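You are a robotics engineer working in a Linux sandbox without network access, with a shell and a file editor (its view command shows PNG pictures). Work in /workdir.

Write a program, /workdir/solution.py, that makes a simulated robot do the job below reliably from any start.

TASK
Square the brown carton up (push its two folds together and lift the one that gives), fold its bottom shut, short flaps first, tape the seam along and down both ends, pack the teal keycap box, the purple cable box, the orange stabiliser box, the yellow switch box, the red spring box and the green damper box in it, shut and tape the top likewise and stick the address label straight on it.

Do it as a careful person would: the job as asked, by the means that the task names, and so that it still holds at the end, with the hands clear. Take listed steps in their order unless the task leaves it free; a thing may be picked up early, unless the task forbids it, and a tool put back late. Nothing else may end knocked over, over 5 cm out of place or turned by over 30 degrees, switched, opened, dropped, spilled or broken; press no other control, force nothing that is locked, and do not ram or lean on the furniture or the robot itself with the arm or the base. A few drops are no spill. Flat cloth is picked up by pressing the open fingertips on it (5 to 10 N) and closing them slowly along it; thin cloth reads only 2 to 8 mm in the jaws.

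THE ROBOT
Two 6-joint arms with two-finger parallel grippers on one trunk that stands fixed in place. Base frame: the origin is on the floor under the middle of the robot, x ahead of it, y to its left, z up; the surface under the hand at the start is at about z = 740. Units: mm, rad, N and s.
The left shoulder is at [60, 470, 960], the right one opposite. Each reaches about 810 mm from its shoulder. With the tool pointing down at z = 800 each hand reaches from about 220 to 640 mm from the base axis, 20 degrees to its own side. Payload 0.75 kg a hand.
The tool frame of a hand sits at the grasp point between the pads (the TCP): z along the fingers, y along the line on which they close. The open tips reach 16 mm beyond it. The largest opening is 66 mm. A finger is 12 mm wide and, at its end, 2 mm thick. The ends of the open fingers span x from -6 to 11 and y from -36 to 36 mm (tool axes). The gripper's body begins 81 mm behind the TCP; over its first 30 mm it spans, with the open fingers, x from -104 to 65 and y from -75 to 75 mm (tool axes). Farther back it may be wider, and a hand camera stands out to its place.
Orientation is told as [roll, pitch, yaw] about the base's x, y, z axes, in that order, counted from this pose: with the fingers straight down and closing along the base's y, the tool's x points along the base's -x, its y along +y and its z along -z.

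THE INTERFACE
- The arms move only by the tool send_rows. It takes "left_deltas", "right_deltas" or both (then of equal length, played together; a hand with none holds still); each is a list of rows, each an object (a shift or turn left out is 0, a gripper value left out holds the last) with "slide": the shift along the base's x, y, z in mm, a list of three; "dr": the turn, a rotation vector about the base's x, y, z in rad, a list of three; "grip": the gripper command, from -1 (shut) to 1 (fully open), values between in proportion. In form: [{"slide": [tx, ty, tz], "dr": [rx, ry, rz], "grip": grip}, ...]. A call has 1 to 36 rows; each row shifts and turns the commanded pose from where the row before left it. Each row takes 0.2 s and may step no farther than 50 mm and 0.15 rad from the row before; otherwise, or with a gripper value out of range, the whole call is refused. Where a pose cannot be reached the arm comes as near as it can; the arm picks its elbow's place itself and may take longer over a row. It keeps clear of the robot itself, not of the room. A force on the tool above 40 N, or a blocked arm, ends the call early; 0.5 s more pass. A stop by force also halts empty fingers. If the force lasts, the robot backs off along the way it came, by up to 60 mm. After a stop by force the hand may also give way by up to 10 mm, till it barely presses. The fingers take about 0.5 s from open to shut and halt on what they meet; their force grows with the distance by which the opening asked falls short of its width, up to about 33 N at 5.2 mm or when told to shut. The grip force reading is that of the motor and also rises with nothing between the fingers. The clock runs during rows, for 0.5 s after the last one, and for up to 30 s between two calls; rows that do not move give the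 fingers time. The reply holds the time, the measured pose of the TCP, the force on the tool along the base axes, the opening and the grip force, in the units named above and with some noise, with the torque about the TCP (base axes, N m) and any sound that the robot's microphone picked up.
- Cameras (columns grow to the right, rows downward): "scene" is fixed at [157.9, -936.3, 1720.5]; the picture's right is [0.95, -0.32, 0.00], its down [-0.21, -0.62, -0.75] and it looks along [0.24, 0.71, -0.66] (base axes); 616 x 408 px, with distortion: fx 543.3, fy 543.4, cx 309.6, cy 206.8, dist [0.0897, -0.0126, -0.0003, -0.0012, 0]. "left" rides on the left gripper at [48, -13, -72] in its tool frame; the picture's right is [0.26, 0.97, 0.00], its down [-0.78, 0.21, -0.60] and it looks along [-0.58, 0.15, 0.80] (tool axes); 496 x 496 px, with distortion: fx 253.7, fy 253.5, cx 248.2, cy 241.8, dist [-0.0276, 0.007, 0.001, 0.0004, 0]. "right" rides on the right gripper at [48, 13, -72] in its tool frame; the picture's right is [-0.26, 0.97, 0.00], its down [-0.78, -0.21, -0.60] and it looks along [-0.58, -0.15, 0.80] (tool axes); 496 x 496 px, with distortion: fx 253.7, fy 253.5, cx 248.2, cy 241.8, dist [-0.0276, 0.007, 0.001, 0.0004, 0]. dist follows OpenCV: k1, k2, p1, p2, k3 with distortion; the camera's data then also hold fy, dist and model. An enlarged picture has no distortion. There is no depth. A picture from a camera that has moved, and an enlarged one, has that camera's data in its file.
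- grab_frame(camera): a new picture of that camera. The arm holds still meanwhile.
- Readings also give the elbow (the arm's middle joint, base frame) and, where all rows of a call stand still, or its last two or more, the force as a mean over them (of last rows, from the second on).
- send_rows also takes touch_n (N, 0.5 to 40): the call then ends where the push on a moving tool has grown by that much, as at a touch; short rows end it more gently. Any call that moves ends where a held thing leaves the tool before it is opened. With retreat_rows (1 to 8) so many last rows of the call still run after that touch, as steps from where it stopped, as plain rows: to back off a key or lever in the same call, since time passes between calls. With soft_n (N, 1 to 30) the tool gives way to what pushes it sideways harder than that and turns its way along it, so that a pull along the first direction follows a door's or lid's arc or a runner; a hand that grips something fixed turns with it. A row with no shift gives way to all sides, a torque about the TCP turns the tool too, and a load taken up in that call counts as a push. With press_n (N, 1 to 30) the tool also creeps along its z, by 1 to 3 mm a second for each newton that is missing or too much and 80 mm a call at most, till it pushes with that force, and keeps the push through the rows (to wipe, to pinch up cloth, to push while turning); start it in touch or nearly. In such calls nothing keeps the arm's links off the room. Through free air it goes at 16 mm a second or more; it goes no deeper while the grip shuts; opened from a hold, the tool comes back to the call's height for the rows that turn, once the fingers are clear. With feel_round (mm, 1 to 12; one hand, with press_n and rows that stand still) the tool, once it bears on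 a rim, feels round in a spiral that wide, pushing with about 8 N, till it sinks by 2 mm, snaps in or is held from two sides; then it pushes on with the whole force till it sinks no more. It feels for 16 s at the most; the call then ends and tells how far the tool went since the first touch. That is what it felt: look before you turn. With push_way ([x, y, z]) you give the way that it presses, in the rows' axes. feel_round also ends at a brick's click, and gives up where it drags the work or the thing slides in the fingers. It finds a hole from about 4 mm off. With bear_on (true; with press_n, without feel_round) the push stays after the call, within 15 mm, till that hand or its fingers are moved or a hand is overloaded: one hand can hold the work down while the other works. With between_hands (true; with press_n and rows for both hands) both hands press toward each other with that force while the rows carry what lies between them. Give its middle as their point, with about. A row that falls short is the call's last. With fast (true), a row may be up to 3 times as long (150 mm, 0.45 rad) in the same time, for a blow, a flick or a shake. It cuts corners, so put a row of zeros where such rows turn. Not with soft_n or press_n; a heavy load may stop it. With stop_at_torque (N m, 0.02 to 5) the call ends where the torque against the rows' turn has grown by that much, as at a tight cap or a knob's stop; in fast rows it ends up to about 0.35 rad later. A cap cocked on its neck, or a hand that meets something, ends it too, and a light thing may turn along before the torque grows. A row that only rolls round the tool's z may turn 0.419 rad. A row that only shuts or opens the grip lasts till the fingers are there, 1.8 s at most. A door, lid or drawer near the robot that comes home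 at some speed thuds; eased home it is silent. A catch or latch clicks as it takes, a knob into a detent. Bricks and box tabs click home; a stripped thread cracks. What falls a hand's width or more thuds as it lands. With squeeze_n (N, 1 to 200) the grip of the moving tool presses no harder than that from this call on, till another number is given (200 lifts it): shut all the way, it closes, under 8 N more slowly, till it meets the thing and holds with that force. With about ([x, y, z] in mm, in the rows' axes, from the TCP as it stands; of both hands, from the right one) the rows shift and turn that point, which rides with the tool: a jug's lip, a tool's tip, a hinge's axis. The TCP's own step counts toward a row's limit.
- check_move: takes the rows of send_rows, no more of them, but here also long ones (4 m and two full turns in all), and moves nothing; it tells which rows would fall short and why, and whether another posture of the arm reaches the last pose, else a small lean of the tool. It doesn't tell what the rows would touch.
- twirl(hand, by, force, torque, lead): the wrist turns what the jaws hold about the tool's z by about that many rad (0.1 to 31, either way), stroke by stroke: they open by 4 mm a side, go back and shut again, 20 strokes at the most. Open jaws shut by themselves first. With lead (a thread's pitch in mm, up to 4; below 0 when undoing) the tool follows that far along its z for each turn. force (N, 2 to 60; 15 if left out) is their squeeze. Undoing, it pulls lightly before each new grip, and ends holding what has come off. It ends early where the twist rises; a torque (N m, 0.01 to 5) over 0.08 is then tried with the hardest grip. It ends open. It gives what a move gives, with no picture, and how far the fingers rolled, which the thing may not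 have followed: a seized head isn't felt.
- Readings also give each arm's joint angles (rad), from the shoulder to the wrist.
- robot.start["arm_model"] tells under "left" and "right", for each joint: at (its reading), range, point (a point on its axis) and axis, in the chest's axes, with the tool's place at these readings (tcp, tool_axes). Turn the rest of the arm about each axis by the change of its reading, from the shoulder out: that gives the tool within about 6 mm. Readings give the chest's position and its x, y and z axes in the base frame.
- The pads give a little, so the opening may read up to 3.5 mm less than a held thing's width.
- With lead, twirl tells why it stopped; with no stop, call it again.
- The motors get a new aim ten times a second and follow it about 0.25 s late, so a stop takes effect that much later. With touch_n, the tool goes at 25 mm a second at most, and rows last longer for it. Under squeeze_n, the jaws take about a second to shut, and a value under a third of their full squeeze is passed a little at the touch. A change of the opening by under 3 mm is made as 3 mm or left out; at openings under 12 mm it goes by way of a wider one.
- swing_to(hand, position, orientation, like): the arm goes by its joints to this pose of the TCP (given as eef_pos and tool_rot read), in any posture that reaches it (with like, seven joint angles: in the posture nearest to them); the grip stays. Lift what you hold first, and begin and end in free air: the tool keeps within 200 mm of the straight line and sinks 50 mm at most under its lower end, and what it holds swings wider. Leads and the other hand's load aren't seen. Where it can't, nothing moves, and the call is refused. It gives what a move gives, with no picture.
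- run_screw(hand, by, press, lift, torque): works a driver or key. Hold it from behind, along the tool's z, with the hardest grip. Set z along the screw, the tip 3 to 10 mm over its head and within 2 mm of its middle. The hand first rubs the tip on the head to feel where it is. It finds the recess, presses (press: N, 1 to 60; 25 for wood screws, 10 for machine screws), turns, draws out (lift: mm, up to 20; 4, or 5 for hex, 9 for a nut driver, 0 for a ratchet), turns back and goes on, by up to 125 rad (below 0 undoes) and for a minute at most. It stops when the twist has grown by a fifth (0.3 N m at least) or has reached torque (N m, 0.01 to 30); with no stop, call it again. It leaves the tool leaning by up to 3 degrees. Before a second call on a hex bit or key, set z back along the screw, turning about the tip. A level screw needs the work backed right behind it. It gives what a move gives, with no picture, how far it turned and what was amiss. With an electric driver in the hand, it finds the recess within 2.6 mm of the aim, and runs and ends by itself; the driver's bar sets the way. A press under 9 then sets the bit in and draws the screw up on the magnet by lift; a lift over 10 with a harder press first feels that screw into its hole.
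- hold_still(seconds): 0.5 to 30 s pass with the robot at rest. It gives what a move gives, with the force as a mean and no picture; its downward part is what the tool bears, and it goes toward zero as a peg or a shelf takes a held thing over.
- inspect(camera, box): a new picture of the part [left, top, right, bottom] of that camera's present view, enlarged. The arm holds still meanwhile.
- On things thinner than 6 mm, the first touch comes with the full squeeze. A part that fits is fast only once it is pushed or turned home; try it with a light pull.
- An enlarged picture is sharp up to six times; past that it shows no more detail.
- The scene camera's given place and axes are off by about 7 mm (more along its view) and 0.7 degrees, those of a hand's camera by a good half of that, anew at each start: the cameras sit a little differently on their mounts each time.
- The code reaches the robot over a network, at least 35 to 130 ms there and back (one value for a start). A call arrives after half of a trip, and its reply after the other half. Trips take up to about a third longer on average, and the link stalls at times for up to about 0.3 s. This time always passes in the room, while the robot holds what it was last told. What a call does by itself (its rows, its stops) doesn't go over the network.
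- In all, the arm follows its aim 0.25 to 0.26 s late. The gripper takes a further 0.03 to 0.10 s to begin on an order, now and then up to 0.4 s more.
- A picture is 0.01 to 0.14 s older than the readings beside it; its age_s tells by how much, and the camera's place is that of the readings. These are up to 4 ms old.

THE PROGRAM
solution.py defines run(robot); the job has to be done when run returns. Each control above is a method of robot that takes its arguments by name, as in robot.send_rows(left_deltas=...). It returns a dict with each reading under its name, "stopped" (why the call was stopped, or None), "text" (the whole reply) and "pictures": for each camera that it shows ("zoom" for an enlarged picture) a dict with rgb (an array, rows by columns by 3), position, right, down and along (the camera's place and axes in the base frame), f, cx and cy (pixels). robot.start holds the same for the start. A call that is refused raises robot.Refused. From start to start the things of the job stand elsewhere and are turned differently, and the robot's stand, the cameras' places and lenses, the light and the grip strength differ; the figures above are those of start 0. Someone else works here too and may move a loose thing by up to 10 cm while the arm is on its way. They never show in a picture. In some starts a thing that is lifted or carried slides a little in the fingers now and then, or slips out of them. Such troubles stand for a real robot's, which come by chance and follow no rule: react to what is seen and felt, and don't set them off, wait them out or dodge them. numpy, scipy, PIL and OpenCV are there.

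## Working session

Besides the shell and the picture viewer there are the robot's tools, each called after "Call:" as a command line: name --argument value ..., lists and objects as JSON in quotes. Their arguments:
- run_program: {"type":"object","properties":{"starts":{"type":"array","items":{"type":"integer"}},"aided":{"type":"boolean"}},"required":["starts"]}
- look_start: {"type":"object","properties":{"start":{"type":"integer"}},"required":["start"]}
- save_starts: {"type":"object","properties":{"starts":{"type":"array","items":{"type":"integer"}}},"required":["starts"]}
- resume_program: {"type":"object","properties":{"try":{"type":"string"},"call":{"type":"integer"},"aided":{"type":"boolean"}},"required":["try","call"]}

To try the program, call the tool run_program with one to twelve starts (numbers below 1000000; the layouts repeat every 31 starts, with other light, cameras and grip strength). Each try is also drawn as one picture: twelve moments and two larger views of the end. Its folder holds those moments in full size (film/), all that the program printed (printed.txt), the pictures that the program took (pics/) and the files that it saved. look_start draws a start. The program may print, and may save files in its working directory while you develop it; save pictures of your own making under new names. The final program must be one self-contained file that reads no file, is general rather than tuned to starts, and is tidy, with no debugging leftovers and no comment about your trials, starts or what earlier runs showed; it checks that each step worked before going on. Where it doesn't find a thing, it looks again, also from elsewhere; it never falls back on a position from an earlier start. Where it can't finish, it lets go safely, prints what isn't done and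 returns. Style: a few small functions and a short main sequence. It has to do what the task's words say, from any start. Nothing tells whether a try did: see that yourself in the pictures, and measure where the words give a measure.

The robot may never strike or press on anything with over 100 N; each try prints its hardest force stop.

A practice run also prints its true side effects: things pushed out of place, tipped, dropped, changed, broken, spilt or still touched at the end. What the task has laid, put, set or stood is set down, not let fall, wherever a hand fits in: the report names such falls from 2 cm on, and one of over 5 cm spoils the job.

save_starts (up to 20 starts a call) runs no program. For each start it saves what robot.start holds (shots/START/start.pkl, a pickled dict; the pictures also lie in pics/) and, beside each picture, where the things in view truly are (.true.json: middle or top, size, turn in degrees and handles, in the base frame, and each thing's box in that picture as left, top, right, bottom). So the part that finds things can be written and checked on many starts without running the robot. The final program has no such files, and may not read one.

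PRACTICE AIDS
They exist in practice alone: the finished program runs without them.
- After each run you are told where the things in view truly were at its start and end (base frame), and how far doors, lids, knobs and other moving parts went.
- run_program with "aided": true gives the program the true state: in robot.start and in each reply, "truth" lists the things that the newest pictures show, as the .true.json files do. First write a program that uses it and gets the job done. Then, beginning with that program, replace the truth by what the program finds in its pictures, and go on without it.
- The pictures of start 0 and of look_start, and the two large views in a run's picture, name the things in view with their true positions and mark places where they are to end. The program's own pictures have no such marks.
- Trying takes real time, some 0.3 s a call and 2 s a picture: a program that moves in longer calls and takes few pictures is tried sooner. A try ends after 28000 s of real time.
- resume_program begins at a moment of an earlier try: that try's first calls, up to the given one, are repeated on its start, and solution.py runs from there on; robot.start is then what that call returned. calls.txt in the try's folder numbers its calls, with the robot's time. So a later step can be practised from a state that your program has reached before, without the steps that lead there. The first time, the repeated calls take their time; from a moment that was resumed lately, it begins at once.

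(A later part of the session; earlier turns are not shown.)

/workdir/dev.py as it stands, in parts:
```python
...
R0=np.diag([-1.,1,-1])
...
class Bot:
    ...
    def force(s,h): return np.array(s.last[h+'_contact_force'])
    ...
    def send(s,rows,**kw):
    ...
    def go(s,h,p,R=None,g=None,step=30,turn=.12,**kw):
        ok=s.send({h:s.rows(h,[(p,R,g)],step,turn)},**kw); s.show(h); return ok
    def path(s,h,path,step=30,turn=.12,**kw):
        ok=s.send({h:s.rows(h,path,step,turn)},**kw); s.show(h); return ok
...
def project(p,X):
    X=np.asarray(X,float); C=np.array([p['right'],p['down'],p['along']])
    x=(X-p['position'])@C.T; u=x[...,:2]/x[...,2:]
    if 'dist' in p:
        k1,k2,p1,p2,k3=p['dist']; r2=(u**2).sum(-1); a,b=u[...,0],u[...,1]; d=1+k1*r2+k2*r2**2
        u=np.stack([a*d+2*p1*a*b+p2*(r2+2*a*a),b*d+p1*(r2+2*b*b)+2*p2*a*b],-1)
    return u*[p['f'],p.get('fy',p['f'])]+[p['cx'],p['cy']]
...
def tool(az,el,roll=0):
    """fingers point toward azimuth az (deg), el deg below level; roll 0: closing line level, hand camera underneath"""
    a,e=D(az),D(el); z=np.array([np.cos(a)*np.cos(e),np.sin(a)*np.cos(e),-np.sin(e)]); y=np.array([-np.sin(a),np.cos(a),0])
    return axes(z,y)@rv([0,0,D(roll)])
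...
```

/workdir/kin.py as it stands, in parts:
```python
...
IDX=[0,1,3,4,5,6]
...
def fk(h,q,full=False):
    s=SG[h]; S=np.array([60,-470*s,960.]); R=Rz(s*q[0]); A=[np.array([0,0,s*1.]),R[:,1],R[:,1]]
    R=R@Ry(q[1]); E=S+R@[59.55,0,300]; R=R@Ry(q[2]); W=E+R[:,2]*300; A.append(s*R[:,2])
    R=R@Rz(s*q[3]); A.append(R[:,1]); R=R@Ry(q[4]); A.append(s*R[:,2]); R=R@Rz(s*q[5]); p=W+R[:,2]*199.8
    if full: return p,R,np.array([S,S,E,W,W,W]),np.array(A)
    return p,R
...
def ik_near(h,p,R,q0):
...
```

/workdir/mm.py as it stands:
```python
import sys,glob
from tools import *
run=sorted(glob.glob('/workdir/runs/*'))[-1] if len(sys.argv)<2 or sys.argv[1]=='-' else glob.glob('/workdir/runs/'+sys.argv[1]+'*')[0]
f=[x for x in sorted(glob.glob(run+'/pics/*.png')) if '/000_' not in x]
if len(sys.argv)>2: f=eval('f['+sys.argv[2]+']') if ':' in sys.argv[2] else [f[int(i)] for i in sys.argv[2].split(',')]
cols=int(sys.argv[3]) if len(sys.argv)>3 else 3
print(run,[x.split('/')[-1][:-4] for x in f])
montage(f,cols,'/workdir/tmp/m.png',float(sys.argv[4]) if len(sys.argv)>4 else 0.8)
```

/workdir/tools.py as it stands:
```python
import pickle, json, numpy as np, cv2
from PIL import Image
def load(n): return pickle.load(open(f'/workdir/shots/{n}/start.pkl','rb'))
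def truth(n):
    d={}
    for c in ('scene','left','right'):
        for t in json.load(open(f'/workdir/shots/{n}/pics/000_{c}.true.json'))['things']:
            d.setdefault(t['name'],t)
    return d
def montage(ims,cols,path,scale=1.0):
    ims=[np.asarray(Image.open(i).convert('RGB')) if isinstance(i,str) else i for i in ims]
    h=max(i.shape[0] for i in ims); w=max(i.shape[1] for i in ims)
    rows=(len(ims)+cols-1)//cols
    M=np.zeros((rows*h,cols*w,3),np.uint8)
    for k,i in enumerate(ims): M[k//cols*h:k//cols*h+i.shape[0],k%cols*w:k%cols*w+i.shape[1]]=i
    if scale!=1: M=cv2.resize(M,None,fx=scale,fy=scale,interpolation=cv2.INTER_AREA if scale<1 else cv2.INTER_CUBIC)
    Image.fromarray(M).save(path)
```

View /workdir/tmp/m.png

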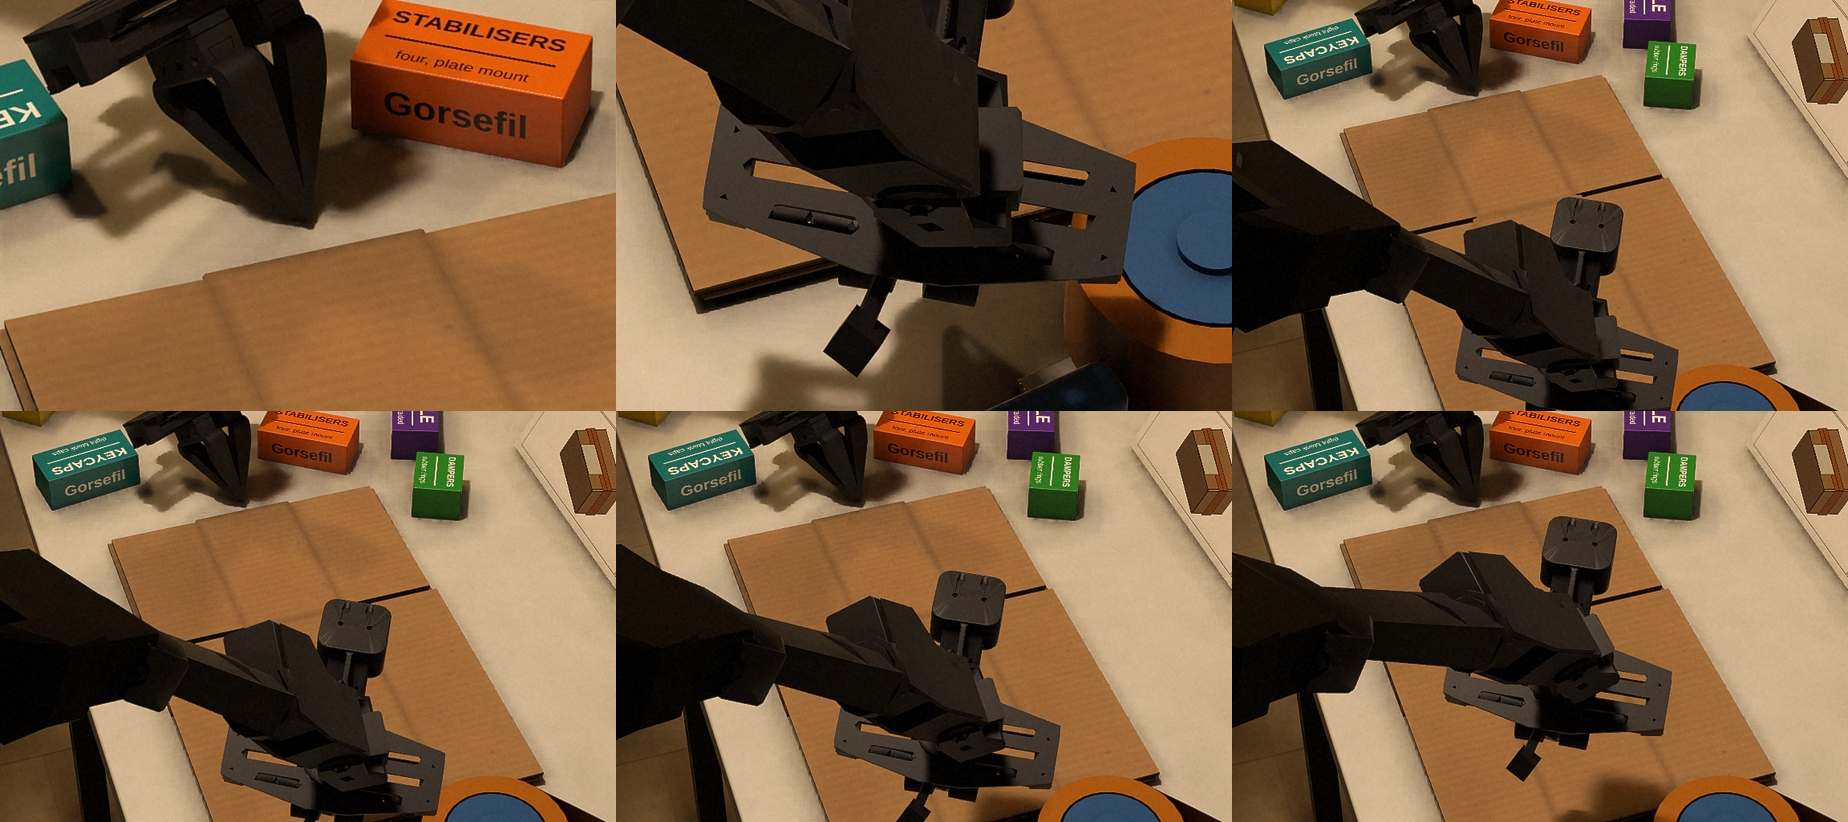

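```bash
cd /workdir; cat > solution.py <<'E'
import sys; sys.path.insert(0,'/workdir')
from kin import *
def run(robot):
    b=Bot(robot); b.show=lambda h:None
    rng=np.random.default_rng(0); out=[]
    def rec(h,tag): out.append((h,tag,b.cmd[h],b.last))
    for i in range(25):
        p=np.array([420,-250,950])+rng.uniform(-70,70,3); R=tool(rng.uniform(0,60),rng.uniform(70,100))
        b.move('right',p,R,-1); rec('right','free')
        b.last=robot.hold_still(seconds=1.5); rec('right','held')
    b.move('right',[350,-120,800],tool(40,90))
    for z in list(range(790,715,-5))+list(range(720,800,5)):
        b.go('right',[350,-120,z]); rec('right','press')
    pickle.dump(out,open('data.pkl','wb'))
E
cat > tmp/stiff.py <<'E'
import sys,glob; sys.path.insert(0,'/workdir')
from kin import *
out=pickle.load(open(sorted(glob.glob('/workdir/runs/*/data.pkl'))[-1],'rb'))
E=[];T=[]
for h,tag,(p,R),l in out:
    q=np.array(l[h+'_joint angles'])[IDX]; qc=ik_near(h,p,R,q); x,_,P,A=fk(h,q,True)
    J=np.c_[np.cross(A,x-P)/1000,A]; tau=J@np.r_[l[h+'_contact_force'],l[h+'_torque']]
    E.append(q-qc);T.append(tau)
    if len(E)<17 or tag=='press': print(tag,'cz %.0f'%p[2],np.array(l[h+'_eef_pos'])-p,((q-qc)*1000).round().astype(int),tau,l[h+'_contact_force'])
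E=np.array(E);T=np.array(T)
for j in range(6): c=np.polyfit(E[:,j],T[:,j],1); print(j,c,np.std(T[:,j]-np.polyval(c,E[:,j])).round(3),np.std(T[:,j]).round(3))
E
```

```text
(no output)
```

Call:
run_program --starts '[0]'

```text
start 0: the program ran to its end; ended at 127 s after 82 calls; force stops 5, the hardest at 54 N; side effects: none; picture: runs/007_start0/film.png
truly, at the start (base frame, mm): brown carton middle [476.0, 90.0, 742.0], turned -90.0 degrees; teal keycap box middle [350.0, 297.0, 758.0], turned -171.0 degrees; brown carton inside top [434.0, 90.0, 823.0], turned -90.0 degrees; purple cable box middle [675.0, 276.0, 758.0], turned -111.0 degrees; orange stabiliser box middle [565.0, 276.0, 758.0], turned -35.0 degrees; yellow switch box middle [327.0, 436.0, 758.0], turned 48.0 degrees; red spring box middle [566.0, 486.0, 758.0], turned 163.0 degrees; green damper box middle [657.0, 169.0, 758.0], turned -115.0 degrees; address label middle [561.0, -400.0, 815.0], turned -90.0 degrees; brown carton back bottom flap middle [387.0, -70.0, 751.0], turned to 0.0 degrees (shut 90.0, open 0.0); brown carton front bottom flap middle [387.0, 90.0, 742.0], turned to 0.0 degrees (shut 90.0, open 0.0); brown carton left bottom flap middle [391.0, 125.0, 748.0], turned to 0.0 degrees (shut 90.0, open 0.0); brown carton right bottom flap middle [391.0, -105.0, 745.0], turned to -0.0 degrees (shut 90.0, open 0.0); brown carton back wall middle [476.0, -70.0, 751.0], turned to 178.0 degrees (shut 90.0, open 0.0); brown carton left wall middle [476.0, 125.0, 748.0], turned to 2.0 degrees (shut 90.0, open 0.0); brown carton right wall middle [476.0, -105.0, 745.0], turned to 2.0 degrees (shut 90.0, open 0.0)
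truly, at the end (base frame, mm): brown carton middle [493.0, 106.0, 742.0], turned -91.0 degrees; teal keycap box middle [350.0, 297.0, 758.0], turned -171.0 degrees; brown carton inside top [452.0, 106.0, 824.0], turned -91.0 degrees; purple cable box middle [675.0, 276.0, 758.0], turned -111.0 degrees; orange stabiliser box middle [565.0, 276.0, 758.0], turned -35.0 degrees; yellow switch box middle [327.0, 436.0, 758.0], turned 48.0 degrees; red spring box middle [566.0, 486.0, 758.0], turned 163.0 degrees; green damper box middle [657.0, 169.0, 758.0], turned -115.0 degrees; address label middle [561.0, -400.0, 815.0], turned -90.0 degrees; brown carton right bottom flap middle [405.0, -88.0, 745.0], turned to -0.4 degrees (shut 90.0, open 0.0); brown carton back bottom flap middle [402.0, -53.0, 751.0], turned to 0.8 degrees (shut 90.0, open 0.0); brown carton right wall middle [490.0, -89.0, 745.0], turned to 2.0 degrees (shut 90.0, open 0.0); brown carton back wall middle [491.0, -54.0, 751.0], turned to 178.0 degrees (shut 90.0, open 0.0); blue tape gun middle [495.0, -271.0, 769.0], turned 10.0 degrees; brown carton right top flap middle [575.0, -91.0, 745.0], turned to 0.2 degrees (shut 90.0, open 0.0); brown carton front bottom flap middle [405.0, 107.0, 742.0], turned to -0.0 degrees (shut 90.0, open 0.0)
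truly, parts that move: brown carton back bottom flap turns from 90 (shut) to 0 (open) degrees: 0 at the start, 0 to 1.3 on the way, 0.8 at the end; brown carton front bottom flap turns from 90 (shut) to 0 (open) degrees: 0 at the start, 0 to 0 on the way, -0 at the end; brown carton left bottom flap turns from 90 (shut) to 0 (open) degrees: 0 at the start, 0 to 0 on the way, 0 at the end; brown carton right bottom flap turns from 90 (shut) to 0 (open) degrees: -0 at the start, -0.8 to -0 on the way, -0.4 at the end; brown carton back wall turns from 90 (shut) to 0 (open) degrees: 178 at the start, 178 to 178 on the way, 178 at the end; brown carton left wall turns from 90 (shut) to 0 (open) degrees: 2 at the start, 2 to 2 on the way, 2 at the end; brown carton right wall turns from 90 (shut) to 0 (open) degrees: 2 at the start, 2 to 2 on the way, 2 at the end; brown carton back top flap turns from 90 (shut) to 0 (open) degrees: 0 at the start, 0 to 0 on the way, 0 at the end
STOP stopped in row 1 (right hand): the force on the tool passed its limit 
STOP stopped in row 2 (right hand): the force on the tool passed its limit 
STOP stopped in row 2 (right hand): the force on the tool passed its limit 
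STOP stopped in row 2 (right hand): the force on the tool passed its limit 
STOP stopped in row 2 (right hand): the force on the tool passed its limit
```

```bash
cd /workdir; python3 tmp/stiff.py
```

```text
free cz 886 [-2.07  0.63 -4.14] [-2 12 -2 13  9 -4] [ 0.31  0.07 -2.68  0.13 -1.76 -0.02] [8.5, 5.0, -1.5]
held cz 886 [-1.77 -0.17 -4.24] [-5 11  0 13  8 -7] [ 0.24  0.3  -2.16  0.07 -1.5  -0.03] [7.4, 4.2, -1.8]
free cz 982 [-1.19 -2.03  4.77] [-14  -6  -5  27  15   0] [-0.24  1.34  3.45 -0.09  2.26  0.  ] [-11.0, -6.7, -3.9]
held cz 982 [-0.99 -1.83  5.77] [-12  -3 -13  27  22  -2] [-0.11  1.31  3.09 -0.03  1.92 -0.  ] [-9.9, -5.8, -3.9]
free cz 1000 [ 0.08  2.62 -4.74] [ -2  21 -15  18  17 -11] [ 0.15 -0.38 -3.08  0.17 -2.04 -0.04] [10.4, 4.2, 2.2]
held cz 1000 [-0.32  1.92 -4.94] [ -4  18 -10  18  15 -10] [ 0.12  0.47 -2.3   0.14 -1.85 -0.02] [9.7, 3.9, 0.3]
free cz 956 [-0.19  0.85 -2.9 ] [ -8  16 -16  26  21 -19] [ 0.36 -0.   -2.77  0.16 -1.74 -0.01] [6.9, 7.1, 0.4]
held cz 956 [-0.89  1.25 -2.8 ] [ -5  13 -12  20  15 -15] [ 0.11  0.16 -2.66  0.03 -1.74 -0.  ] [7.3, 6.7, 0.0]
free cz 974 [1.34 3.2  2.31] [ -7  18 -28  25  28 -14] [-0.1  -0.27 -2.86 -0.03 -1.97  0.03] [7.6, 4.2, 0.5]
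held cz 974 [0.74 2.4  2.11] [ -9  16 -27  25  30 -18] [ 0.12  0.34 -1.84  0.02 -1.62 -0.01] [5.9, 3.8, -1.3]
free cz 1017 [-0.21 -0.91  7.18] [-14  -5 -16  28  18 -15] [-0.39  1.21  3.16 -0.15  1.76  0.01] [-6.9, -6.9, -4.5]
held cz 1017 [0.09 0.09 7.78] [-12  -4 -19  26  19 -13] [-0.    0.88  2.85  0.01  1.68 -0.01] [-7.2, -6.1, -3.8]
free cz 899 [-0.28  0.35 12.09] [-11 -13 -23  29  43 -27] [-0.07 -1.45 -1.02 -0.04  0.06 -0.02] [0.5, 0.0, 3.7]
held cz 899 [-0.48 -0.15 10.49] [-11 -13 -18  31  38 -29] [ 0.51 -1.42 -1.17  0.17 -0.01 -0.02] [0.5, 1.5, 3.7]
free cz 1005 [ 2.57 -0.72 -2.73] [-18  30 -31  28  38 -17] [-0.23  1.2  -0.14 -0.19 -0.9   0.02] [3.3, 1.6, -3.2]
held cz 1005 [ 1.87 -0.92 -2.23] [-18  30 -31  30  41 -17] [-0.19  1.07 -0.25 -0.1  -0.88  0.02] [3.3, 1.7, -2.8]
press cz 790 [-1.3 -2.   9.4] [-10 -26   8  26  17 -26] [ 0.03 -0.33  1.06  0.03  1.04  0.01] [-2.4, -2.8, 2.7]
press cz 785 [-0.6 -1.5  9.7] [-10 -25   7  26  17 -26] [-0.38 -0.93  0.29 -0.08  0.68  0.06] [-0.9, -2.2, 3.4]
press cz 780 [ 0.1 -1.  10.2] [-10 -25   5  26  15 -26] [-0.26 -0.81 -0.18 -0.07  0.34 -0.  ] [0.2, -0.7, 2.5]
press cz 775 [ 0.1 -0.6 11.1] [-10 -27   6  26  15 -26] [ 0.27 -1.45 -1.33  0.11 -0.2  -0.01] [1.1, 2.2, 2.9]
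press cz 770 [ 0.  -0.3 10.8] [-10 -27   6  26  14 -26] [-0.18 -1.37 -1.12 -0.02 -0.14  0.01] [1.4, 1.1, 2.8]
press cz 765 [ 0.3 -0.5 10.3] [-10 -25   7  26  14 -26] [-0.21 -1.17 -0.5  -0.04  0.23  0.02] [0.4, -0.2, 3.1]
press cz 760 [ 0.2 -0.5 10.8] [-10 -26   7  26  14 -26] [-0.03 -1.49 -1.14 -0.03 -0.06 -0.  ] [1.2, 1.3, 3.2]
press cz 755 [ 0.3 -0.2 11.2] [-10 -28   7  26  15 -26] [-0.53 -1.18 -0.84 -0.15 -0.01 -0.01] [1.7, 0.2, 2.6]
press cz 750 [ 0.8  0.3 15.2] [-10 -38   8  26  20 -26] [ 0.13 -3.75 -0.7   0.03  0.98 -0.01] [-2.3, -2.4, 10.4]
press cz 745 [ 1.6  1.  20.2] [-10 -47   9  26  22 -26] [-0.63 -6.67 -2.03 -0.17  1.04  0.02] [-1.3, -3.7, 17.0]
press cz 740 [ 2.2  2.2 24.9] [-10 -58  10  26  27 -26] [-0.23 -8.37 -1.06 -0.06  2.27 -0.04] [-5.7, -7.8, 23.4]
press cz 735 [ 3.3  3.4 29.8] [-10 -70  12  26  27 -26] [ -0.39 -10.21  -0.93  -0.12   2.89  -0.02] [-7.8, -10.8, 28.8]
press cz 730 [ 4.5  4.6 34.5] [-10 -82  13  26  30 -26] [  0.13 -11.51  -0.39  -0.02   3.69  -0.05] [-11.1, -13.1, 33.4]
press cz 765 [0. 0. 0.] [-1  1 -1  1  3 -4] [ 0.31 -0.38  0.14  0.09  0.08 -0.02] [-1.4, -0.7, 1.0]
press cz 765 [0. 0. 0.] [ 1  0 -2  0  1 -2] [-0.09  0.25  0.85  0.09  0.31  0.08] [-1.8, -2.2, 0.1]
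press cz 765 [0. 0. 0.] [ 1  0  0 -1  0 -1] [ 0.19 -0.67 -0.15  0.15 -0.09  0.07] [-1.1, -0.5, 1.3]
press cz 764 [0. 0. 0.] [ 1  1 -1 -1  2  0] [-0.23 -0.63  0.56 -0.02  0.4   0.01] [-1.6, -2.7, 2.4]
press cz 764 [0. 0. 0.] [ 0  1 -1  1  1 -1] [-0.06 -1.39  0.12  0.12  0.17  0.11] [-2.1, -2.4, 3.8]
press cz 735 [12.3 12.6 28. ] [ -2 -51 -20  -3  10  -7] [  0.07 -13.28  -6.36  -0.03  -1.29  -0.04] [-1.9, -2.1, 29.8]
press cz 740 [12.2 12.4 23.1] [ -2 -38 -21  -3  -6  -6] [ 0.03 -9.6  -6.46 -0.04 -2.07 -0.06] [2.3, 2.7, 18.6]
press cz 745 [ 9.8 11.4 17.4] [  1 -26 -20  -2  -7   0] [ 0.46 -6.02 -4.95  0.09 -1.94  0.02] [2.2, 4.3, 10.0]
press cz 750 [2.6 4.7 6.9] [  3 -11  -5  -1  -2   1] [-0.01 -1.65 -1.81  0.   -0.82 -0.01] [1.7, 2.0, 2.0]
press cz 755 [2.4 4.2 1.8] [  3   2  -6  -3 -12   0] [ 0.26 -1.92 -2.1   0.05 -0.96 -0.  ] [1.5, 2.7, 2.3]
press cz 760 [ 0.5  1.6 -3.2] [ 3 12 -7 -2 -3 -1] [-0.01  0.58 -0.86  0.05 -0.65  0.03] [2.2, 2.7, -3.2]
press cz 765 [-1.1 -0.3 -8.2] [ 1 22 -7 -3 -1  0] [-0.22  0.81 -1.49 -0.01 -1.08  0.02] [4.0, 4.1, -4.9]
press cz 770 [-1.6 -1.4 -9.8] [ 1 26 -7 -3  0  0] [ 0.61  1.53 -1.    0.15 -0.94  0.02] [2.4, 5.1, -6.3]
press cz 775 [ -1.6  -1.6 -10.6] [ 1 28 -7 -2 -1 -1] [ 0.38  1.49 -0.84  0.1  -0.89  0.02] [2.4, 4.3, -6.0]
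press cz 780 [ -1.9  -2.3 -11.1] [ 1 29 -7 -2  3  0] [-0.12  2.34  0.6   0.05 -0.25  0.05] [1.3, 1.3, -6.5]
press cz 785 [ -2.1  -2.2 -10.9] [ 1 27 -6 -3  4  0] [-0.15  1.86  0.15 -0.01 -0.43  0.01] [1.8, 1.7, -5.7]
press cz 790 [ -2.4  -2.5 -11.3] [ 1 28 -5 -2  5 -1] [-0.37  1.87  0.37 -0.04 -0.31  0.06] [1.7, 1.0, -5.4]
press cz 795 [ -2.1  -2.5 -11.1] [ 1 26 -3 -2  1  1] [-0.46  1.5  -0.17 -0.07 -0.59  0.02] [2.6, 1.6, -5.1]
0 [13.41  0.08] 0.252 0.262
1 [82.2  -0.76] 1.988 2.947
2 [39.3  -0.09] 2.021 2.115
3 [-1.73  0.03] 0.098 0.1
4 [-3.25 -0.07] 1.384 1.384
5 [0.81 0.01] 0.032 0.033
```

```bash
cd /workdir; cat > solution.py <<'E'
import sys; sys.path.insert(0,'/workdir')
from kin import *
def run(robot):
    b=Bot(robot); b.show=lambda h:None
    for h in b.cmd: b.cmd[h]=(b.cmd[h][0],R0.copy())
    out=[]
    poses=[([300,300,950],tool(0,90)),([480,150,900],tool(-40,70)),([450,300,1050],tool(-60,10))]
    for p,R in poses:
        M=np.diag([1,-1,1.]); b.move2((p,R,-1),(M@p,M@R@M,-1))
        q0={h:ik_near(h,*b.cmd[h],b.q(h)) for h in b.cmd}
        for j in range(6):
            cur=0
            for tgt,n in ((.08,8),(.1,1),(-.08,12),(-.1,1),(.1,2),(0,1)):
                rows={h:b.rows(h,[fk(h,q0[h]+np.eye(6)[j]*a) for a in np.linspace(cur,tgt,n+1)[1:]],50,.15) for h in b.cmd}
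                b.send(rows); cur=tgt
                out.append((j,tgt,dict(b.cmd),b.last))
    pickle.dump(out,open('data.pkl','wb'))
E
cat > tmp/stiff.py <<'E'
import sys,glob; sys.path.insert(0,'/workdir')
from kin import *
out=pickle.load(open(sorted(glob.glob('/workdir/runs/*/data.pkl'))[-1],'rb'))
for k in range(0,len(out),6):
  for h in ('left','right'):
    E=[];T=[]
    for j,tgt,cmd,l in out[k:k+6]:
        q=np.array(l[h+'_joint angles'])[IDX]; qc=ik_near(h,*cmd[h],q); x,_,P,A=fk(h,q,True)
        J=np.c_[np.cross(A,x-P)/1000,A]; tau=J@np.r_[l[h+'_contact_force'],l[h+'_torque']]
        E.append(((q-qc)*1000)[j]);T.append(tau[j])
    print(j,h[0],np.round(E).astype(int),np.round(T,1),end='   ')
  print()
E
```

```text
(no output)
```

Call:
run_program --starts '[0]'

```text
start 0: the program ran to its end; ended at 171 s after 111 calls; force stops 0; side effects: none; picture: runs/008_start0/film.png
truly, at the start (base frame, mm): brown carton middle [476.0, 90.0, 742.0], turned -90.0 degrees; teal keycap box middle [350.0, 297.0, 758.0], turned -171.0 degrees; brown carton inside top [434.0, 90.0, 823.0], turned -90.0 degrees; purple cable box middle [675.0, 276.0, 758.0], turned -111.0 degrees; orange stabiliser box middle [565.0, 276.0, 758.0], turned -35.0 degrees; yellow switch box middle [327.0, 436.0, 758.0], turned 48.0 degrees; red spring box middle [566.0, 486.0, 758.0], turned 163.0 degrees; green damper box middle [657.0, 169.0, 758.0], turned -115.0 degrees; address label middle [561.0, -400.0, 815.0], turned -90.0 degrees; brown carton back bottom flap middle [387.0, -70.0, 751.0], turned to 0.0 degrees (shut 90.0, open 0.0); brown carton front bottom flap middle [387.0, 90.0, 742.0], turned to 0.0 degrees (shut 90.0, open 0.0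); brown carton left bottom flap middle [391.0, 125.0, 748.0], turned to 0.0 degrees (shut 90.0, open 0.0); brown carton right bottom flap middle [391.0, -105.0, 745.0], turned to -0.0 degrees (shut 90.0, open 0.0); brown carton back wall middle [476.0, -70.0, 751.0], turned to 178.0 degrees (shut 90.0, open 0.0); brown carton left wall middle [476.0, 125.0, 748.0], turned to 2.0 degrees (shut 90.0, open 0.0); brown carton right wall middle [476.0, -105.0, 745.0], turned to 2.0 degrees (shut 90.0, open 0.0)
truly, at the end (base frame, mm): brown carton middle [476.0, 90.0, 742.0], turned -90.0 degrees; teal keycap box middle [350.0, 297.0, 758.0], turned -171.0 degrees; brown carton inside top [434.0, 90.0, 823.0], turned -90.0 degrees; purple cable box middle [675.0, 276.0, 758.0], turned -111.0 degrees; orange stabiliser box middle [565.0, 276.0, 758.0], turned -35.0 degrees; yellow switch box middle [327.0, 436.0, 758.0], turned 48.0 degrees; red spring box middle [566.0, 486.0, 758.0], turned 163.0 degrees; green damper box middle [657.0, 169.0, 758.0], turned -115.0 degrees; address label middle [561.0, -400.0, 815.0], turned -90.0 degrees; blue tape gun middle [495.0, -271.0, 769.0], turned 10.0 degrees; label feeder middle [587.0, -400.0, 777.0], turned -90.0 degrees; brown carton left top flap middle [561.0, 125.0, 748.0], turned to 0.0 degrees (shut 90.0, open 0.0); brown carton left wall middle [476.0, 125.0, 748.0], turned to 2.0 degrees (shut 90.0, open 0.0); brown carton back top flap middle [565.0, -70.0, 751.0], turned to 0.0 degrees (shut 90.0, open 0.0); brown carton right wall middle [476.0, -105.0, 745.0], turned to 2.0 degrees (shut 90.0, open 0.0); brown carton back wall middle [476.0, -70.0, 751.0], turned to 178.0 degrees (shut 90.0, open 0.0)
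truly, parts that move: brown carton back bottom flap turns from 90 (shut) to 0 (open) degrees: 0 at the start, 0 to 0 on the way, 0 at the end; brown carton front bottom flap turns from 90 (shut) to 0 (open) degrees: 0 at the start, 0 to 0 on the way, 0 at the end; brown carton left bottom flap turns from 90 (shut) to 0 (open) degrees: 0 at the start, 0 to 0 on the way, 0 at the end; brown carton right bottom flap turns from 90 (shut) to 0 (open) degrees: -0 at the start, -0 to -0 on the way, -0 at the end; brown carton back wall turns from 90 (shut) to 0 (open) degrees: 178 at the start, 178 to 178 on the way, 178 at the end; brown carton left wall turns from 90 (shut) to 0 (open) degrees: 2 at the start, 2 to 2 on the way, 2 at the end; brown carton right wall turns from 90 (shut) to 0 (open) degrees: 2 at the start, 2 to 2 on the way, 2 at the end; brown carton left top flap turns from 90 (shut) to 0 (open) degrees: 0 at the start, 0 to 0 on the way, 0 at the end
```

```bash
cd /workdir; python3 tmp/stiff.py
```

```text
0 l [ -5  -4   9   8 -11   5] [-0.1 -0.3  0.2  0.1 -0.1 -0.1]   0 r [ -3  -4   7   4 -14   2] [ 0.   0.1  0.   0.1 -0.2  0.2]   
1 l [ -4 -12  20  21 -10  20] [ 0.1 -0.6  0.3  0.6  0.2 -0. ]   1 r [-25 -27  13  16 -26  15] [-0.4 -0.5  1.   1.4 -0.9  0.7]   
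2 l [ -8 -10   0   1 -21   2] [-2.2 -2.2  1.8  1.6 -1.8  1.2]   2 r [-25 -26 -12 -13 -17 -12] [-2.2 -2.4  1.9  1.6 -2.5  1.9]   
3 l [-1 -4  5  7 -7  7] [-0.  -0.1  0.1  0.2  0.1  0.2]   3 r [ 4 -1 12 18 -2 14] [-0.  -0.2 -0.   0.  -0.3  0.1]   
4 l [ 5  4 19 19  8 22] [-0.6 -0.2 -0.8 -0.3 -0.9 -0.3]   4 r [28 31 46 46 31 38] [-0.5 -0.   0.5  0.2 -1.  -0.7]   
5 l [-12  -9   2  -5 -13  -2] [-0.1 -0.   0.  -0.  -0.  -0. ]   5 r [-15 -21 -12 -10 -13 -12] [ 0.  -0.1  0.  -0.  -0.   0. ]   
0 l [-8 -9  1 -3 -9 -3] [-0.2 -0.3  0.3 -0.2 -0.4  0.1]   0 r [ -8  -7  -4  -1 -13  -3] [-0.2  0.1  0.1  0.2  0.1 -0.4]   
1 l [-2 -4 38 39 -1 43] [-0.4 -1.6  1.   1.6  0.3  1.4]   1 r [-16 -15  34  33 -16  29] [-1.6 -1.3  2.3  1.9 -1.7  1.4]   
2 l [ -4  -6   5   9 -17  -2] [-2.9 -2.1  1.6  0.8 -2.4  1.6]   2 r [-16 -20 -11 -12 -15   8] [-2.8 -2.4  1.6  1.3 -2.2  1.6]   
3 l [ 7  9 22 21 13 19] [-0.1  0.   0.2  0.2 -0.   0. ]   3 r [17 13 29 31 18 29] [ 0.1 -0.1  0.   0.   0.   0.2]   
4 l [-1  3 17 16  3 16] [-1.  -0.8  0.2  0.3  0.2  0.2]   4 r [25 26 40 39 20 45] [-0.9 -0.6 -0.1 -0.6 -1.1  0. ]   
5 l [-14 -16  -2 -15 -15  -5] [ 0.  -0.   0.  -0.1  0.   0. ]   5 r [-26 -27 -23 -20 -30 -25] [-0.   0.  -0.   0.1 -0.1 -0. ]   
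0 l [-6 -7 -2 -3 -9 -3] [ 0.   0.1  0.3  0.9 -0.3  0. ]   0 r [-11 -10  -7  -8  -9  -6] [ 0.3 -0.1  0.3  0.5 -0.   0.7]   
1 l [-49 -51  -2  -1 -56 -10] [-1.6 -2.1  2.9  2.8 -1.4  2.6]   1 r [-42 -44   5   6 -42   0] [-1.5 -1.3  2.2  1.9 -1.7  2.1]   
2 l [10 11 12  9  4 19] [-1.6 -1.4  1.9  1.7 -1.7  1.5]   2 r [ 7 10  5  0  3 15] [-1.2 -1.2  1.8  2.1 -1.2  1.4]   
3 l [292 273 495 536 390 420] [-0.   0.  -0.  -0.   0.1  0.1]   3 r [174 117 325 363 189 268] [-0.  0.  0.  0.  0.  0.]   
4 l [-15  -9  -4  -1 -16   3] [-0.3 -0.3 -0.1  0.4 -0.5  0.6]   4 r [-2 -9 31 27 20 30] [ 0.2 -0.4  0.8  0.5  0.5  0.5]   
5 l [-100  -71 -101  -95 -136  -45] [-0.1  0.  -0.   0.1 -0.1  0.1]   5 r [ 96  93  52  45  67 144] [ 0.1 -0.1  0.   0.1 -0.   0. ]   
```

```bash
cd /workdir; cat > core.py <<'E'
import numpy as np
import cv2
from scipy.optimize import least_squares
from scipy.spatial.transform import Rotation

TABLE = 740.0
UP = np.array([0.0, 0.0, 1.0])
TIP = np.array([2.5, 0.0, 16.0])          # middle of the shut fingertips, tool axes
LIMITS = np.array([[-3.05, 3.05], [-1.81, 1.22], [0.04, 3.10], [-3.05, 3.05], [-1.83, 2.19], [-3.05, 3.05]])
UPPER_ARM, FOREARM, HAND = np.array([59.55, 0.0, 300.0]), 300.0, 199.8


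class Failed(Exception):
    """A step that did not work."""


# ---------------------------------------------------------------- geometry

def vec(*values):
    return np.array(values, float)


def unit(v):
    return np.asarray(v, float) / np.linalg.norm(v)


def turn(v):
    return cv2.Rodrigues(np.asarray(v, float).reshape(3, 1))[0]


def turn_of(R):
    return Rotation.from_matrix(R).as_rotvec()


def about(axis, degrees):
    return turn(unit(axis) * np.radians(degrees))


def rot_y(a):
    c, s = np.cos(a), np.sin(a)
    return np.array([[c, 0, s], [0, 1, 0], [-s, 0, c]])


def rot_z(a):
    c, s = np.cos(a), np.sin(a)
    return np.array([[c, -s, 0], [s, c, 0], [0, 0, 1]])


def frame(R=np.eye(3), p=(0, 0, 0)):
    T = np.eye(4)
    T[:3, :3], T[:3, 3] = R, p
    return T


def inverse(T):
    return frame(T[:3, :3].T, -T[:3, :3].T @ T[:3, 3])


def apply(T, points):
    return np.asarray(points, float) @ T[:3, :3].T + T[:3, 3]


def shifted(T, v):
    return frame(T[:3, :3], T[:3, 3] + v)


def blend(A, B, t):
    return frame(turn(t * turn_of(B[:3, :3] @ A[:3, :3].T)) @ A[:3, :3], A[:3, 3] + t * (B[:3, 3] - A[:3, 3]))


def pointing(azimuth, dip, roll=0.0):
    """Tool axes: fingers toward azimuth, dip degrees below level; at roll 0 they close level, camera underneath."""
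    return rot_z(np.radians(azimuth)) @ rot_y(np.radians(90 + dip)) @ rot_z(np.radians(roll))


def tip_at(point, R, offset=TIP):
    return frame(R, np.asarray(point, float) - R @ offset)


# ---------------------------------------------------------------- the arms

class Arm:
    """One arm: its kinematics, how they err, and where it was last told to be."""

    def __init__(self, side, reading):
        self.side, self.sign = side, -1 if side == "left" else 1
        self.shoulder = vec(60, -470 * self.sign, 960)
        self.offsets = np.zeros(6)
        self.lag = np.zeros(6)
        self.read(reading)
        self.anchor()

    def read(self, reading):
        self.q = np.array(reading[self.side + "_joint angles"])[[0, 1, 3, 4, 5, 6]]
        R = Rotation.from_euler("xyz", reading[self.side + "_tool_rot"]).as_matrix() @ np.diag([-1.0, 1, -1])
        self.told = frame(R, reading[self.side + "_eef_pos"])
        self.force = np.array(reading[self.side + "_contact_force"])
        self.gap = reading[self.side + "_finger_gap"]

    def anchor(self):
        """Take the present place as the one that was asked for; only right while nothing is pressed on."""
        self.goal = self.q.copy()
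        self.aim = self.forward(self.q + self.lag)

    def forward(self, q):
        R = rot_z(self.sign * q[0]) @ rot_y(q[1])
        p = self.shoulder + R @ UPPER_ARM
        R = R @ rot_y(q[2])
        p = p + FOREARM * R[:, 2]
        R = R @ rot_z(self.sign * q[3]) @ rot_y(q[4]) @ rot_z(self.sign * q[5])
        return frame(R, p + HAND * R[:, 2])

    def solutions(self, T):
        """Joint angles for a pose, with the wrist bent either way."""
        d = T[:3, 3] - HAND * T[:3, 2] - self.shoulder
        upper, crank = np.linalg.norm(UPPER_ARM), np.arctan2(UPPER_ARM[0], UPPER_ARM[2])
        c = (d @ d - upper ** 2 - FOREARM ** 2) / (2 * upper * FOREARM)
        if abs(c) > 0.995:
            return []
        bend, waist = np.arccos(c), np.arctan2(d[1], d[0])
        lean = np.arctan2(np.hypot(d[0], d[1]), d[2]) - np.arctan2(FOREARM * np.sin(bend), upper + FOREARM * c)
        M = (rot_z(waist) @ rot_y(lean + bend)).T @ T[:3, :3]
        return [vec(self.sign * waist, lean - crank, bend + crank, self.sign * np.arctan2(f * M[1, 2], f * M[0, 2]),
                    f * np.arccos(np.clip(M[2, 2], -1, 1)), self.sign * np.arctan2(f * M[2, 1], -f * M[2, 0]))
                for f in (1, -1)]

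    def error(self, q):
        return self.offsets

    def true(self, q=None):
        q = self.q if q is None else q
        return self.forward(q + self.error(q))

    def joints(self, T, near=None):
        """Readings at which the tool truly is at T: nearest to near, else with the wrist least twisted. None if out of reach."""
        found = [q - self.error(q - self.error(q)) for q in self.solutions(T)]
        if near is not None and found:
            for q in found:
                q[[3, 5]] += 2 * np.pi * np.round((near - q)[[3, 5]] / (2 * np.pi))
            found = [min(found, key=lambda q: np.abs(q - near).sum())]
        found = [q for q in found if (q > LIMITS[:, 0]).all() and (q < LIMITS[:, 1]).all()]
        return min(found, key=lambda q: abs(q[3]) + 0.5 * abs(q[5]), default=None)

    def friction(self, q):
        """How far each joint trails its command; the shoulder's share grows with the weight it holds out."""
        out = np.hypot(*(self.forward(q)[:2, 3] - self.shoulder[:2] - 0.6 * HAND * self.forward(q)[:2, 2]))
        return vec(0.003, 0.003 + 4.8e-5 * out, 0.003, 0.004, 0.005, 0.003)

    def row(self, q):
        """The row that brings the joints to q, with their trailing made up for."""
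        limit = self.friction(q)
        self.lag = np.clip(self.lag + 10 * (q - self.goal), -limit, limit)
        aim, last = self.forward(np.clip(q + self.lag, *LIMITS.T)), self.aim
        slide, dr = aim[:3, 3] - last[:3, 3], turn_of(aim[:3, :3] @ last[:3, :3].T)
        slide, dr = slide * min(1, 49 / max(np.linalg.norm(slide), 1e-9)), dr * min(1, 0.148 / max(np.linalg.norm(dr), 1e-9))
        self.goal, self.aim = q, frame(turn(dr) @ last[:3, :3], last[:3, 3] + slide)
        return {"slide": slide.tolist(), "dr": dr.tolist()}

    def line(self, poses, step=20.0, start=None):
        """Joint angles along straight lines through the poses, one for each row."""
        q = self.goal if start is None else start
        last, path = self.true(q), []
        for T in poses:
            n = int(max(np.linalg.norm(T[:3, 3] - last[:3, 3]) / step,
                        np.linalg.norm(turn_of(T[:3, :3] @ last[:3, :3].T)) / min(0.11, step / 150))) + 1
            for i in range(n):
                q = self.joints(blend(last, T, (i + 1) / n), q)
                if q is None:
                    raise Failed(f"the {self.side} arm cannot reach {np.round(T[:3, 3])}")
                path.append(q)
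            last = T
        return path

    def swing(self, T, start=None):
        """Joint angles on the way to a pose, each joint turning evenly."""
        a, b = self.goal if start is None else start, self.joints(T)
        if b is None:
            raise Failed(f"the {self.side} arm cannot reach {np.round(T[:3, 3])}")
        poses = [self.forward(a + (b - a) * t) for t in np.linspace(0, 1, 9)]
        n = int(8 * max(max(np.linalg.norm(A[:3, 3] - B[:3, 3]) / 34, np.linalg.norm(turn_of(A[:3, :3] @ B[:3, :3].T)) / 0.115)
                        for A, B in zip(poses, poses[1:])))
        n = max(n, int(np.abs(b - a).max() / 0.13)) + 1
        return [a + (b - a) * (i + 1) / n for i in range(n)]


class Rig:
    """The robot with its two arms."""

    def __init__(self, robot):
        self.robot = robot
        self.left, self.right = Arm("left", robot.start), Arm("right", robot.start)
        self.arms = (self.left, self.right)
        self.reply = robot.start

    def send(self, rows, **options):
        self.reply = self.robot.send_rows(**{arm.side + "_deltas": r for arm, r in rows.items()}, **options)
        for arm in self.arms:
            arm.read(self.reply)
        cut = self.reply["stopped"] or "out of reach" in self.reply["text"]
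        if cut:
            for arm in rows:
                arm.lag[:] = 0
                arm.anchor()
        return not cut

    def play(self, paths, grips=None, free=False, **options):
        """Play joint paths together, the shorter one slowed down. False if the motion was cut short."""
        n = max(map(len, paths.values()))
        for arm, path in paths.items():
            knots = np.array([arm.goal] + list(path))
            paths[arm] = np.array([np.interp(np.arange(1, n + 1) * len(path) / n, np.arange(len(knots)), k) for k in knots.T]).T
        for i in range(0, n, 36):
            rows = {arm: [arm.row(q) for q in path[i:i + 36]] for arm, path in paths.items()}
            for arm, grip in (grips or {}).items():
                rows[arm][0]["grip"] = grip
            if not self.send(rows, **options):
                return False
        if free:
            for arm in paths:
                arm.anchor()
        return True

    def go(self, arm, *poses, step=20.0, **options):
        return self.play({arm: arm.line(poses, step)}, **options)

    def swing(self, arm, T, grip=None):
        return self.play({arm: arm.swing(T)}, None if grip is None else {arm: grip}, free=True)

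    def settle(self, arm, T):
        """Take up what is left of the way to T, in free air."""
        arm.anchor()
        return self.go(arm, T, free=True)

    def grip(self, arm, value, **options):
        self.send({arm: [{"grip": value}]}, **options)
        return arm.gap
E
cat > dv.py <<'E'
"""development helpers: logging, resuming, pictures"""
import pickle, glob, copy, os
from core import *
from dev import project, rays, onplane
np.set_printoptions(precision=2,suppress=True,linewidth=200)
D=np.radians
class Dev(Rig):
    quiet=False
    def __init__(s,robot,src=None):
        s.log={}
        if src:
            s.robot=robot
            log=pickle.load(open(glob.glob('/workdir/runs/'+src+'*')[0]+'/log.pkl','rb')); now=robot.start.get('time')
            t=max(k for k in log if k<=now+.01) if now is not None else max(log)
            s.left,s.right,s.mem=pickle.loads(log[t]); s.arms=(s.left,s.right); s.log={k:v for k,v in log.items() if k<=t}; print('resumed at',t,now); s.reply=robot.start
        else:
            super().__init__(robot); s.mem={'scene':{k:v for k,v in robot.start['pictures']['scene'].items() if k!='rgb'}}
        s.truth=robot.start.get('truth')
    def save(s):
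        s.log[s.reply['time']]=pickle.dumps((s.left,s.right,s.mem)); pickle.dump(s.log,open('log.pkl','wb'))
    def send(s,rows,**o):
        ok=super().send(rows,**o)
        for l in s.reply['text'].split('\n'):
            if not l.startswith(('left_','right_','time','chest','left joints','right joints')): print('   >>',l[:150])
        s.save(); return ok
    def play(s,paths,grips=None,free=False,**o):
        want={a:a.true(p[-1]) for a,p in paths.items()}
        ok=super().play(paths,grips,free,**o); s.save()
        if not s.quiet:
            for a in paths: s.show(a,want[a])
        return ok
    def show(s,a,W=None):
        T=a.true(); W=a.true(a.goal) if W is None else W
        print(f"t{s.reply['time']} {a.side[0]} tip",apply(T,TIP).round(0),'err',(apply(T,TIP)-apply(W,TIP)).round(0),'F',a.force.round(0),'gap',a.gap)
    def pic(s,c,tag=None):
        r=s.robot.grab_frame(camera=c); return s._got(r,c,tag)
    def _got(s,r,c,tag):
        p=r['pictures'][c]; s.truth=r.get('truth')
        if tag: pickle.dump(dict(pic=p,q={a.side:a.q for a in s.arms},truth=s.truth),open(tag+'.pkl','wb'))
        return p
    def zoom(s,c,box,tag=None): return s._got(s.robot.inspect(camera=c,box=[int(b) for b in box]),'zoom',tag)
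    def around(s,X,r,tag=None):
        p=s.mem['scene']; u=project(p,X); k=r*p['f']/((np.array(X)-p['position'])@p['along'])
        return s.zoom('scene',[max(0,u[0]-1.5*k),max(0,u[1]-k),min(615,u[0]+1.5*k),min(407,u[1]+k)],tag)
    def thing(s,name): return next((t for t in s.truth or [] if t['name']==name),None)
    def state(s,names=('brown carton',)):
        o=[]
        for t in s.truth or []:
            if 'now' in t: o.append(''.join(w[0] for w in t['name'].split()[2:])+'=%d'%t['now'])
            elif t['name'] in names: o.append(f"{t['name'].split()[-1]} {[int(v) for v in t['centre']]} yaw {t.get('yaw')} tilt {t.get('tilt')}")
        print('    ',' '.join(sorted(o)))
    def wait(s,t): s.robot.hold_still(seconds=t)
E
cat > solution.py <<'E'
import sys; sys.path.insert(0,'/workdir')
from dv import *
def run(robot):
    b=Dev(robot); L,R=b.arms
    RL,RR=pointing(-65,55),pointing(50,65)
    b.play({L:L.swing(tip_at([476,225,790],RL)),R:R.swing(tip_at([440,-200,810],RR))},{L:-1,R:-1},free=True)
    b.play({L:L.line([tip_at([476,218,739],RL)],10),R:R.line([tip_at([440,-195,741],RR)],10)})
    b.pic('right'); b.pic('left')
    b.play({L:L.line([tip_at([476,204,739],RL)],4),R:R.line([tip_at([440,-175,742],RR)],4)})
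    b.pic('right'); b.state()
    for a in (8,16,30,50):
        b.go(R,tip_at([440,-15-160*np.cos(D(a)),742+160*np.sin(D(a))],RR),step=5); b.show(L)
        b.around([476,0,780],170); b.state()
E
```

```text
(no output)
```

Call:
run_program --starts '[0]' --aided true

```text
start 0: the program ran to its end; ended at 17 s after 14 calls; force stops 0; side effects: post carton right is still touched; post carton left is still touched; picture: runs/009_start0/film.png
truly, at the start (base frame, mm): brown carton middle [476.0, 90.0, 742.0], turned -90.0 degrees; teal keycap box middle [350.0, 297.0, 758.0], turned -171.0 degrees; brown carton inside top [434.0, 90.0, 823.0], turned -90.0 degrees; purple cable box middle [675.0, 276.0, 758.0], turned -111.0 degrees; orange stabiliser box middle [565.0, 276.0, 758.0], turned -35.0 degrees; yellow switch box middle [327.0, 436.0, 758.0], turned 48.0 degrees; red spring box middle [566.0, 486.0, 758.0], turned 163.0 degrees; green damper box middle [657.0, 169.0, 758.0], turned -115.0 degrees; address label middle [561.0, -400.0, 815.0], turned -90.0 degrees; brown carton back bottom flap middle [387.0, -70.0, 751.0], turned to 0.0 degrees (shut 90.0, open 0.0); brown carton front bottom flap middle [387.0, 90.0, 742.0], turned to 0.0 degrees (shut 90.0, open 0.0); brown carton left bottom flap middle [391.0, 125.0, 748.0], turned to 0.0 degrees (shut 90.0, open 0.0); brown carton right bottom flap middle [391.0, -105.0, 745.0], turned to -0.0 degrees (shut 90.0, open 0.0); brown carton back wall middle [476.0, -70.0, 751.0], turned to 178.0 degrees (shut 90.0, open 0.0); brown carton left wall middle [476.0, 125.0, 748.0], turned to 2.0 degrees (shut 90.0, open 0.0); brown carton right wall middle [476.0, -105.0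, 745.0], turned to 2.0 degrees (shut 90.0, open 0.0)
truly, at the end (base frame, mm): brown carton middle [489.0, 113.0, 778.0], turned -89.0 degrees; teal keycap box middle [350.0, 297.0, 758.0], turned -171.0 degrees; brown carton inside top [447.0, 139.0, 856.0], turned -89.0 degrees; purple cable box middle [675.0, 276.0, 758.0], turned -111.0 degrees; orange stabiliser box middle [565.0, 276.0, 758.0], turned -35.0 degrees; yellow switch box middle [327.0, 436.0, 758.0], turned 48.0 degrees; red spring box middle [566.0, 486.0, 758.0], turned 163.0 degrees; green damper box middle [657.0, 169.0, 758.0], turned -115.0 degrees; address label middle [561.0, -400.0, 815.0], turned -90.0 degrees; brown carton left wall middle [488.0, 149.0, 773.0], turned to 2.0 degrees (shut 90.0, open 0.0); brown carton right wall middle [492.0, -71.0, 843.0], turned to 2.0 degrees (shut 90.0, open 0.0); brown carton right bottom flap middle [407.0, -72.0, 843.0], turned to -0.0 degrees (shut 90.0, open 0.0); brown carton left top flap middle [573.0, 150.0, 773.0], turned to 0.0 degrees (shut 90.0, open 0.0); brown carton left bottom flap middle [404.0, 147.0, 773.0], turned to 0.0 degrees (shut 90.0, open 0.0); brown carton back wall middle [492.0, -35.0, 838.0], turned to 178.0 degrees (shut 90.0, open 0.0); brown carton back bottom flap middle [403.0, -37.0, 838.0], turned to 0.0 degrees (shut 90.0, open 0.0)
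truly, parts that move: brown carton back bottom flap turns from 90 (shut) to 0 (open) degrees: 0 at the start, 0 to 0 on the way, 0 at the end; brown carton front bottom flap turns from 90 (shut) to 0 (open) degrees: 0 at the start, 0 to 0 on the way, 0 at the end; brown carton left bottom flap turns from 90 (shut) to 0 (open) degrees: 0 at the start, 0 to 0 on the way, 0 at the end; brown carton right bottom flap turns from 90 (shut) to 0 (open) degrees: -0 at the start, -0 to -0 on the way, -0 at the end; brown carton back wall turns from 90 (shut) to 0 (open) degrees: 178 at the start, 178 to 178 on the way, 178 at the end; brown carton left wall turns from 90 (shut) to 0 (open) degrees: 2 at the start, 2 to 2 on the way, 2 at the end; brown carton right wall turns from 90 (shut) to 0 (open) degrees: 2 at the start, 2 to 2 on the way, 2 at the end; brown carton left top flap turns from 90 (shut) to 0 (open) degrees: 0 at the start, 0 to 0 on the way, 0 at the end
t4.3 l tip [469. 227. 779.] err [ -7.   2. -11.] F [-4.  2.  4.] gap 0.0
t4.3 r tip [ 438. -200.  815.] err [-2.  0.  5.] F [ 7.  5. -5.] gap 0.0
t6.5 l tip [476. 218. 741.] err [0. 0. 2.] F [-10.   6.  10.] gap 0.0
t6.5 r tip [ 438. -196.  741.] err [-2. -1.  0.] F [-7. -7. 17.] gap 0.0
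t8.5 l tip [480. 212. 740.] err [4. 8. 1.] F [-8. 12. 17.] gap 0.0
t8.5 r tip [ 442. -186.  741.] err [  2. -11.  -1.] F [ -8. -15.  17.] gap 0.0
     bbf=0 bw=178 carton [477, 96, 742] yaw -90.0 tilt 0 lbf=0 ltf=0 lw=2 rbf=0 rw=2
t10.2 r tip [ 439. -184.  757.] err [ -1. -10.  -7.] F [ 0. -6. -7.] gap 0.0
t10.2 l tip [480. 211. 741.] err [4. 7. 2.] F [-6. 10. 10.] gap 0.0
     bw=178 carton [477, 97, 747] yaw -91.0 tilt 2 lbf=0 ltf=0 lw=2 rbf=0 rw=2
t11.9 r tip [ 440. -182.  778.] err [ -0. -13.  -8.] F [-2. -9. -7.] gap 0.0
t11.9 l tip [481. 211. 741.] err [5. 7. 2.] F [-5. 10.  8.] gap 0.0
     bw=178 carton [478, 98, 753] yaw -91.0 tilt 5 lbf=0 ltf=0 lw=2 rbf=0 rw=2
t14.2 r tip [ 444. -174.  813.] err [  4. -20.  -9.] F [ -2. -16.  -4.] gap 0.0
t14.2 l tip [483. 214. 741.] err [ 7. 10.  2.] F [-4. 12.  9.] gap 0.0
     bbf=0 bw=178 carton [481, 102, 763] yaw -91.0 tilt 11 lbf=0 ltf=0 lw=2 rbf=0 rw=2
t17.3 r tip [ 460. -154.  863.] err [ 20. -36.  -2.] F [ -3. -28.   3.] gap 0.0
t17.3 l tip [489. 222. 741.] err [13. 18.  2.] F [-4. 18. 12.] gap 0.0
     bbf=0 bw=178 carton [489, 113, 778] yaw -89.0 tilt 19 lbf=0 ltf=0 lw=2 rbf=0 rw=2
```

```bash
cd /workdir; python3 mm.py - : 4 .75
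```

```text
/workdir/runs/009_start0 ['004_right', '005_left', '007_right', '009_zoom', '012_zoom', '014_zoom', '017_zoom']
```

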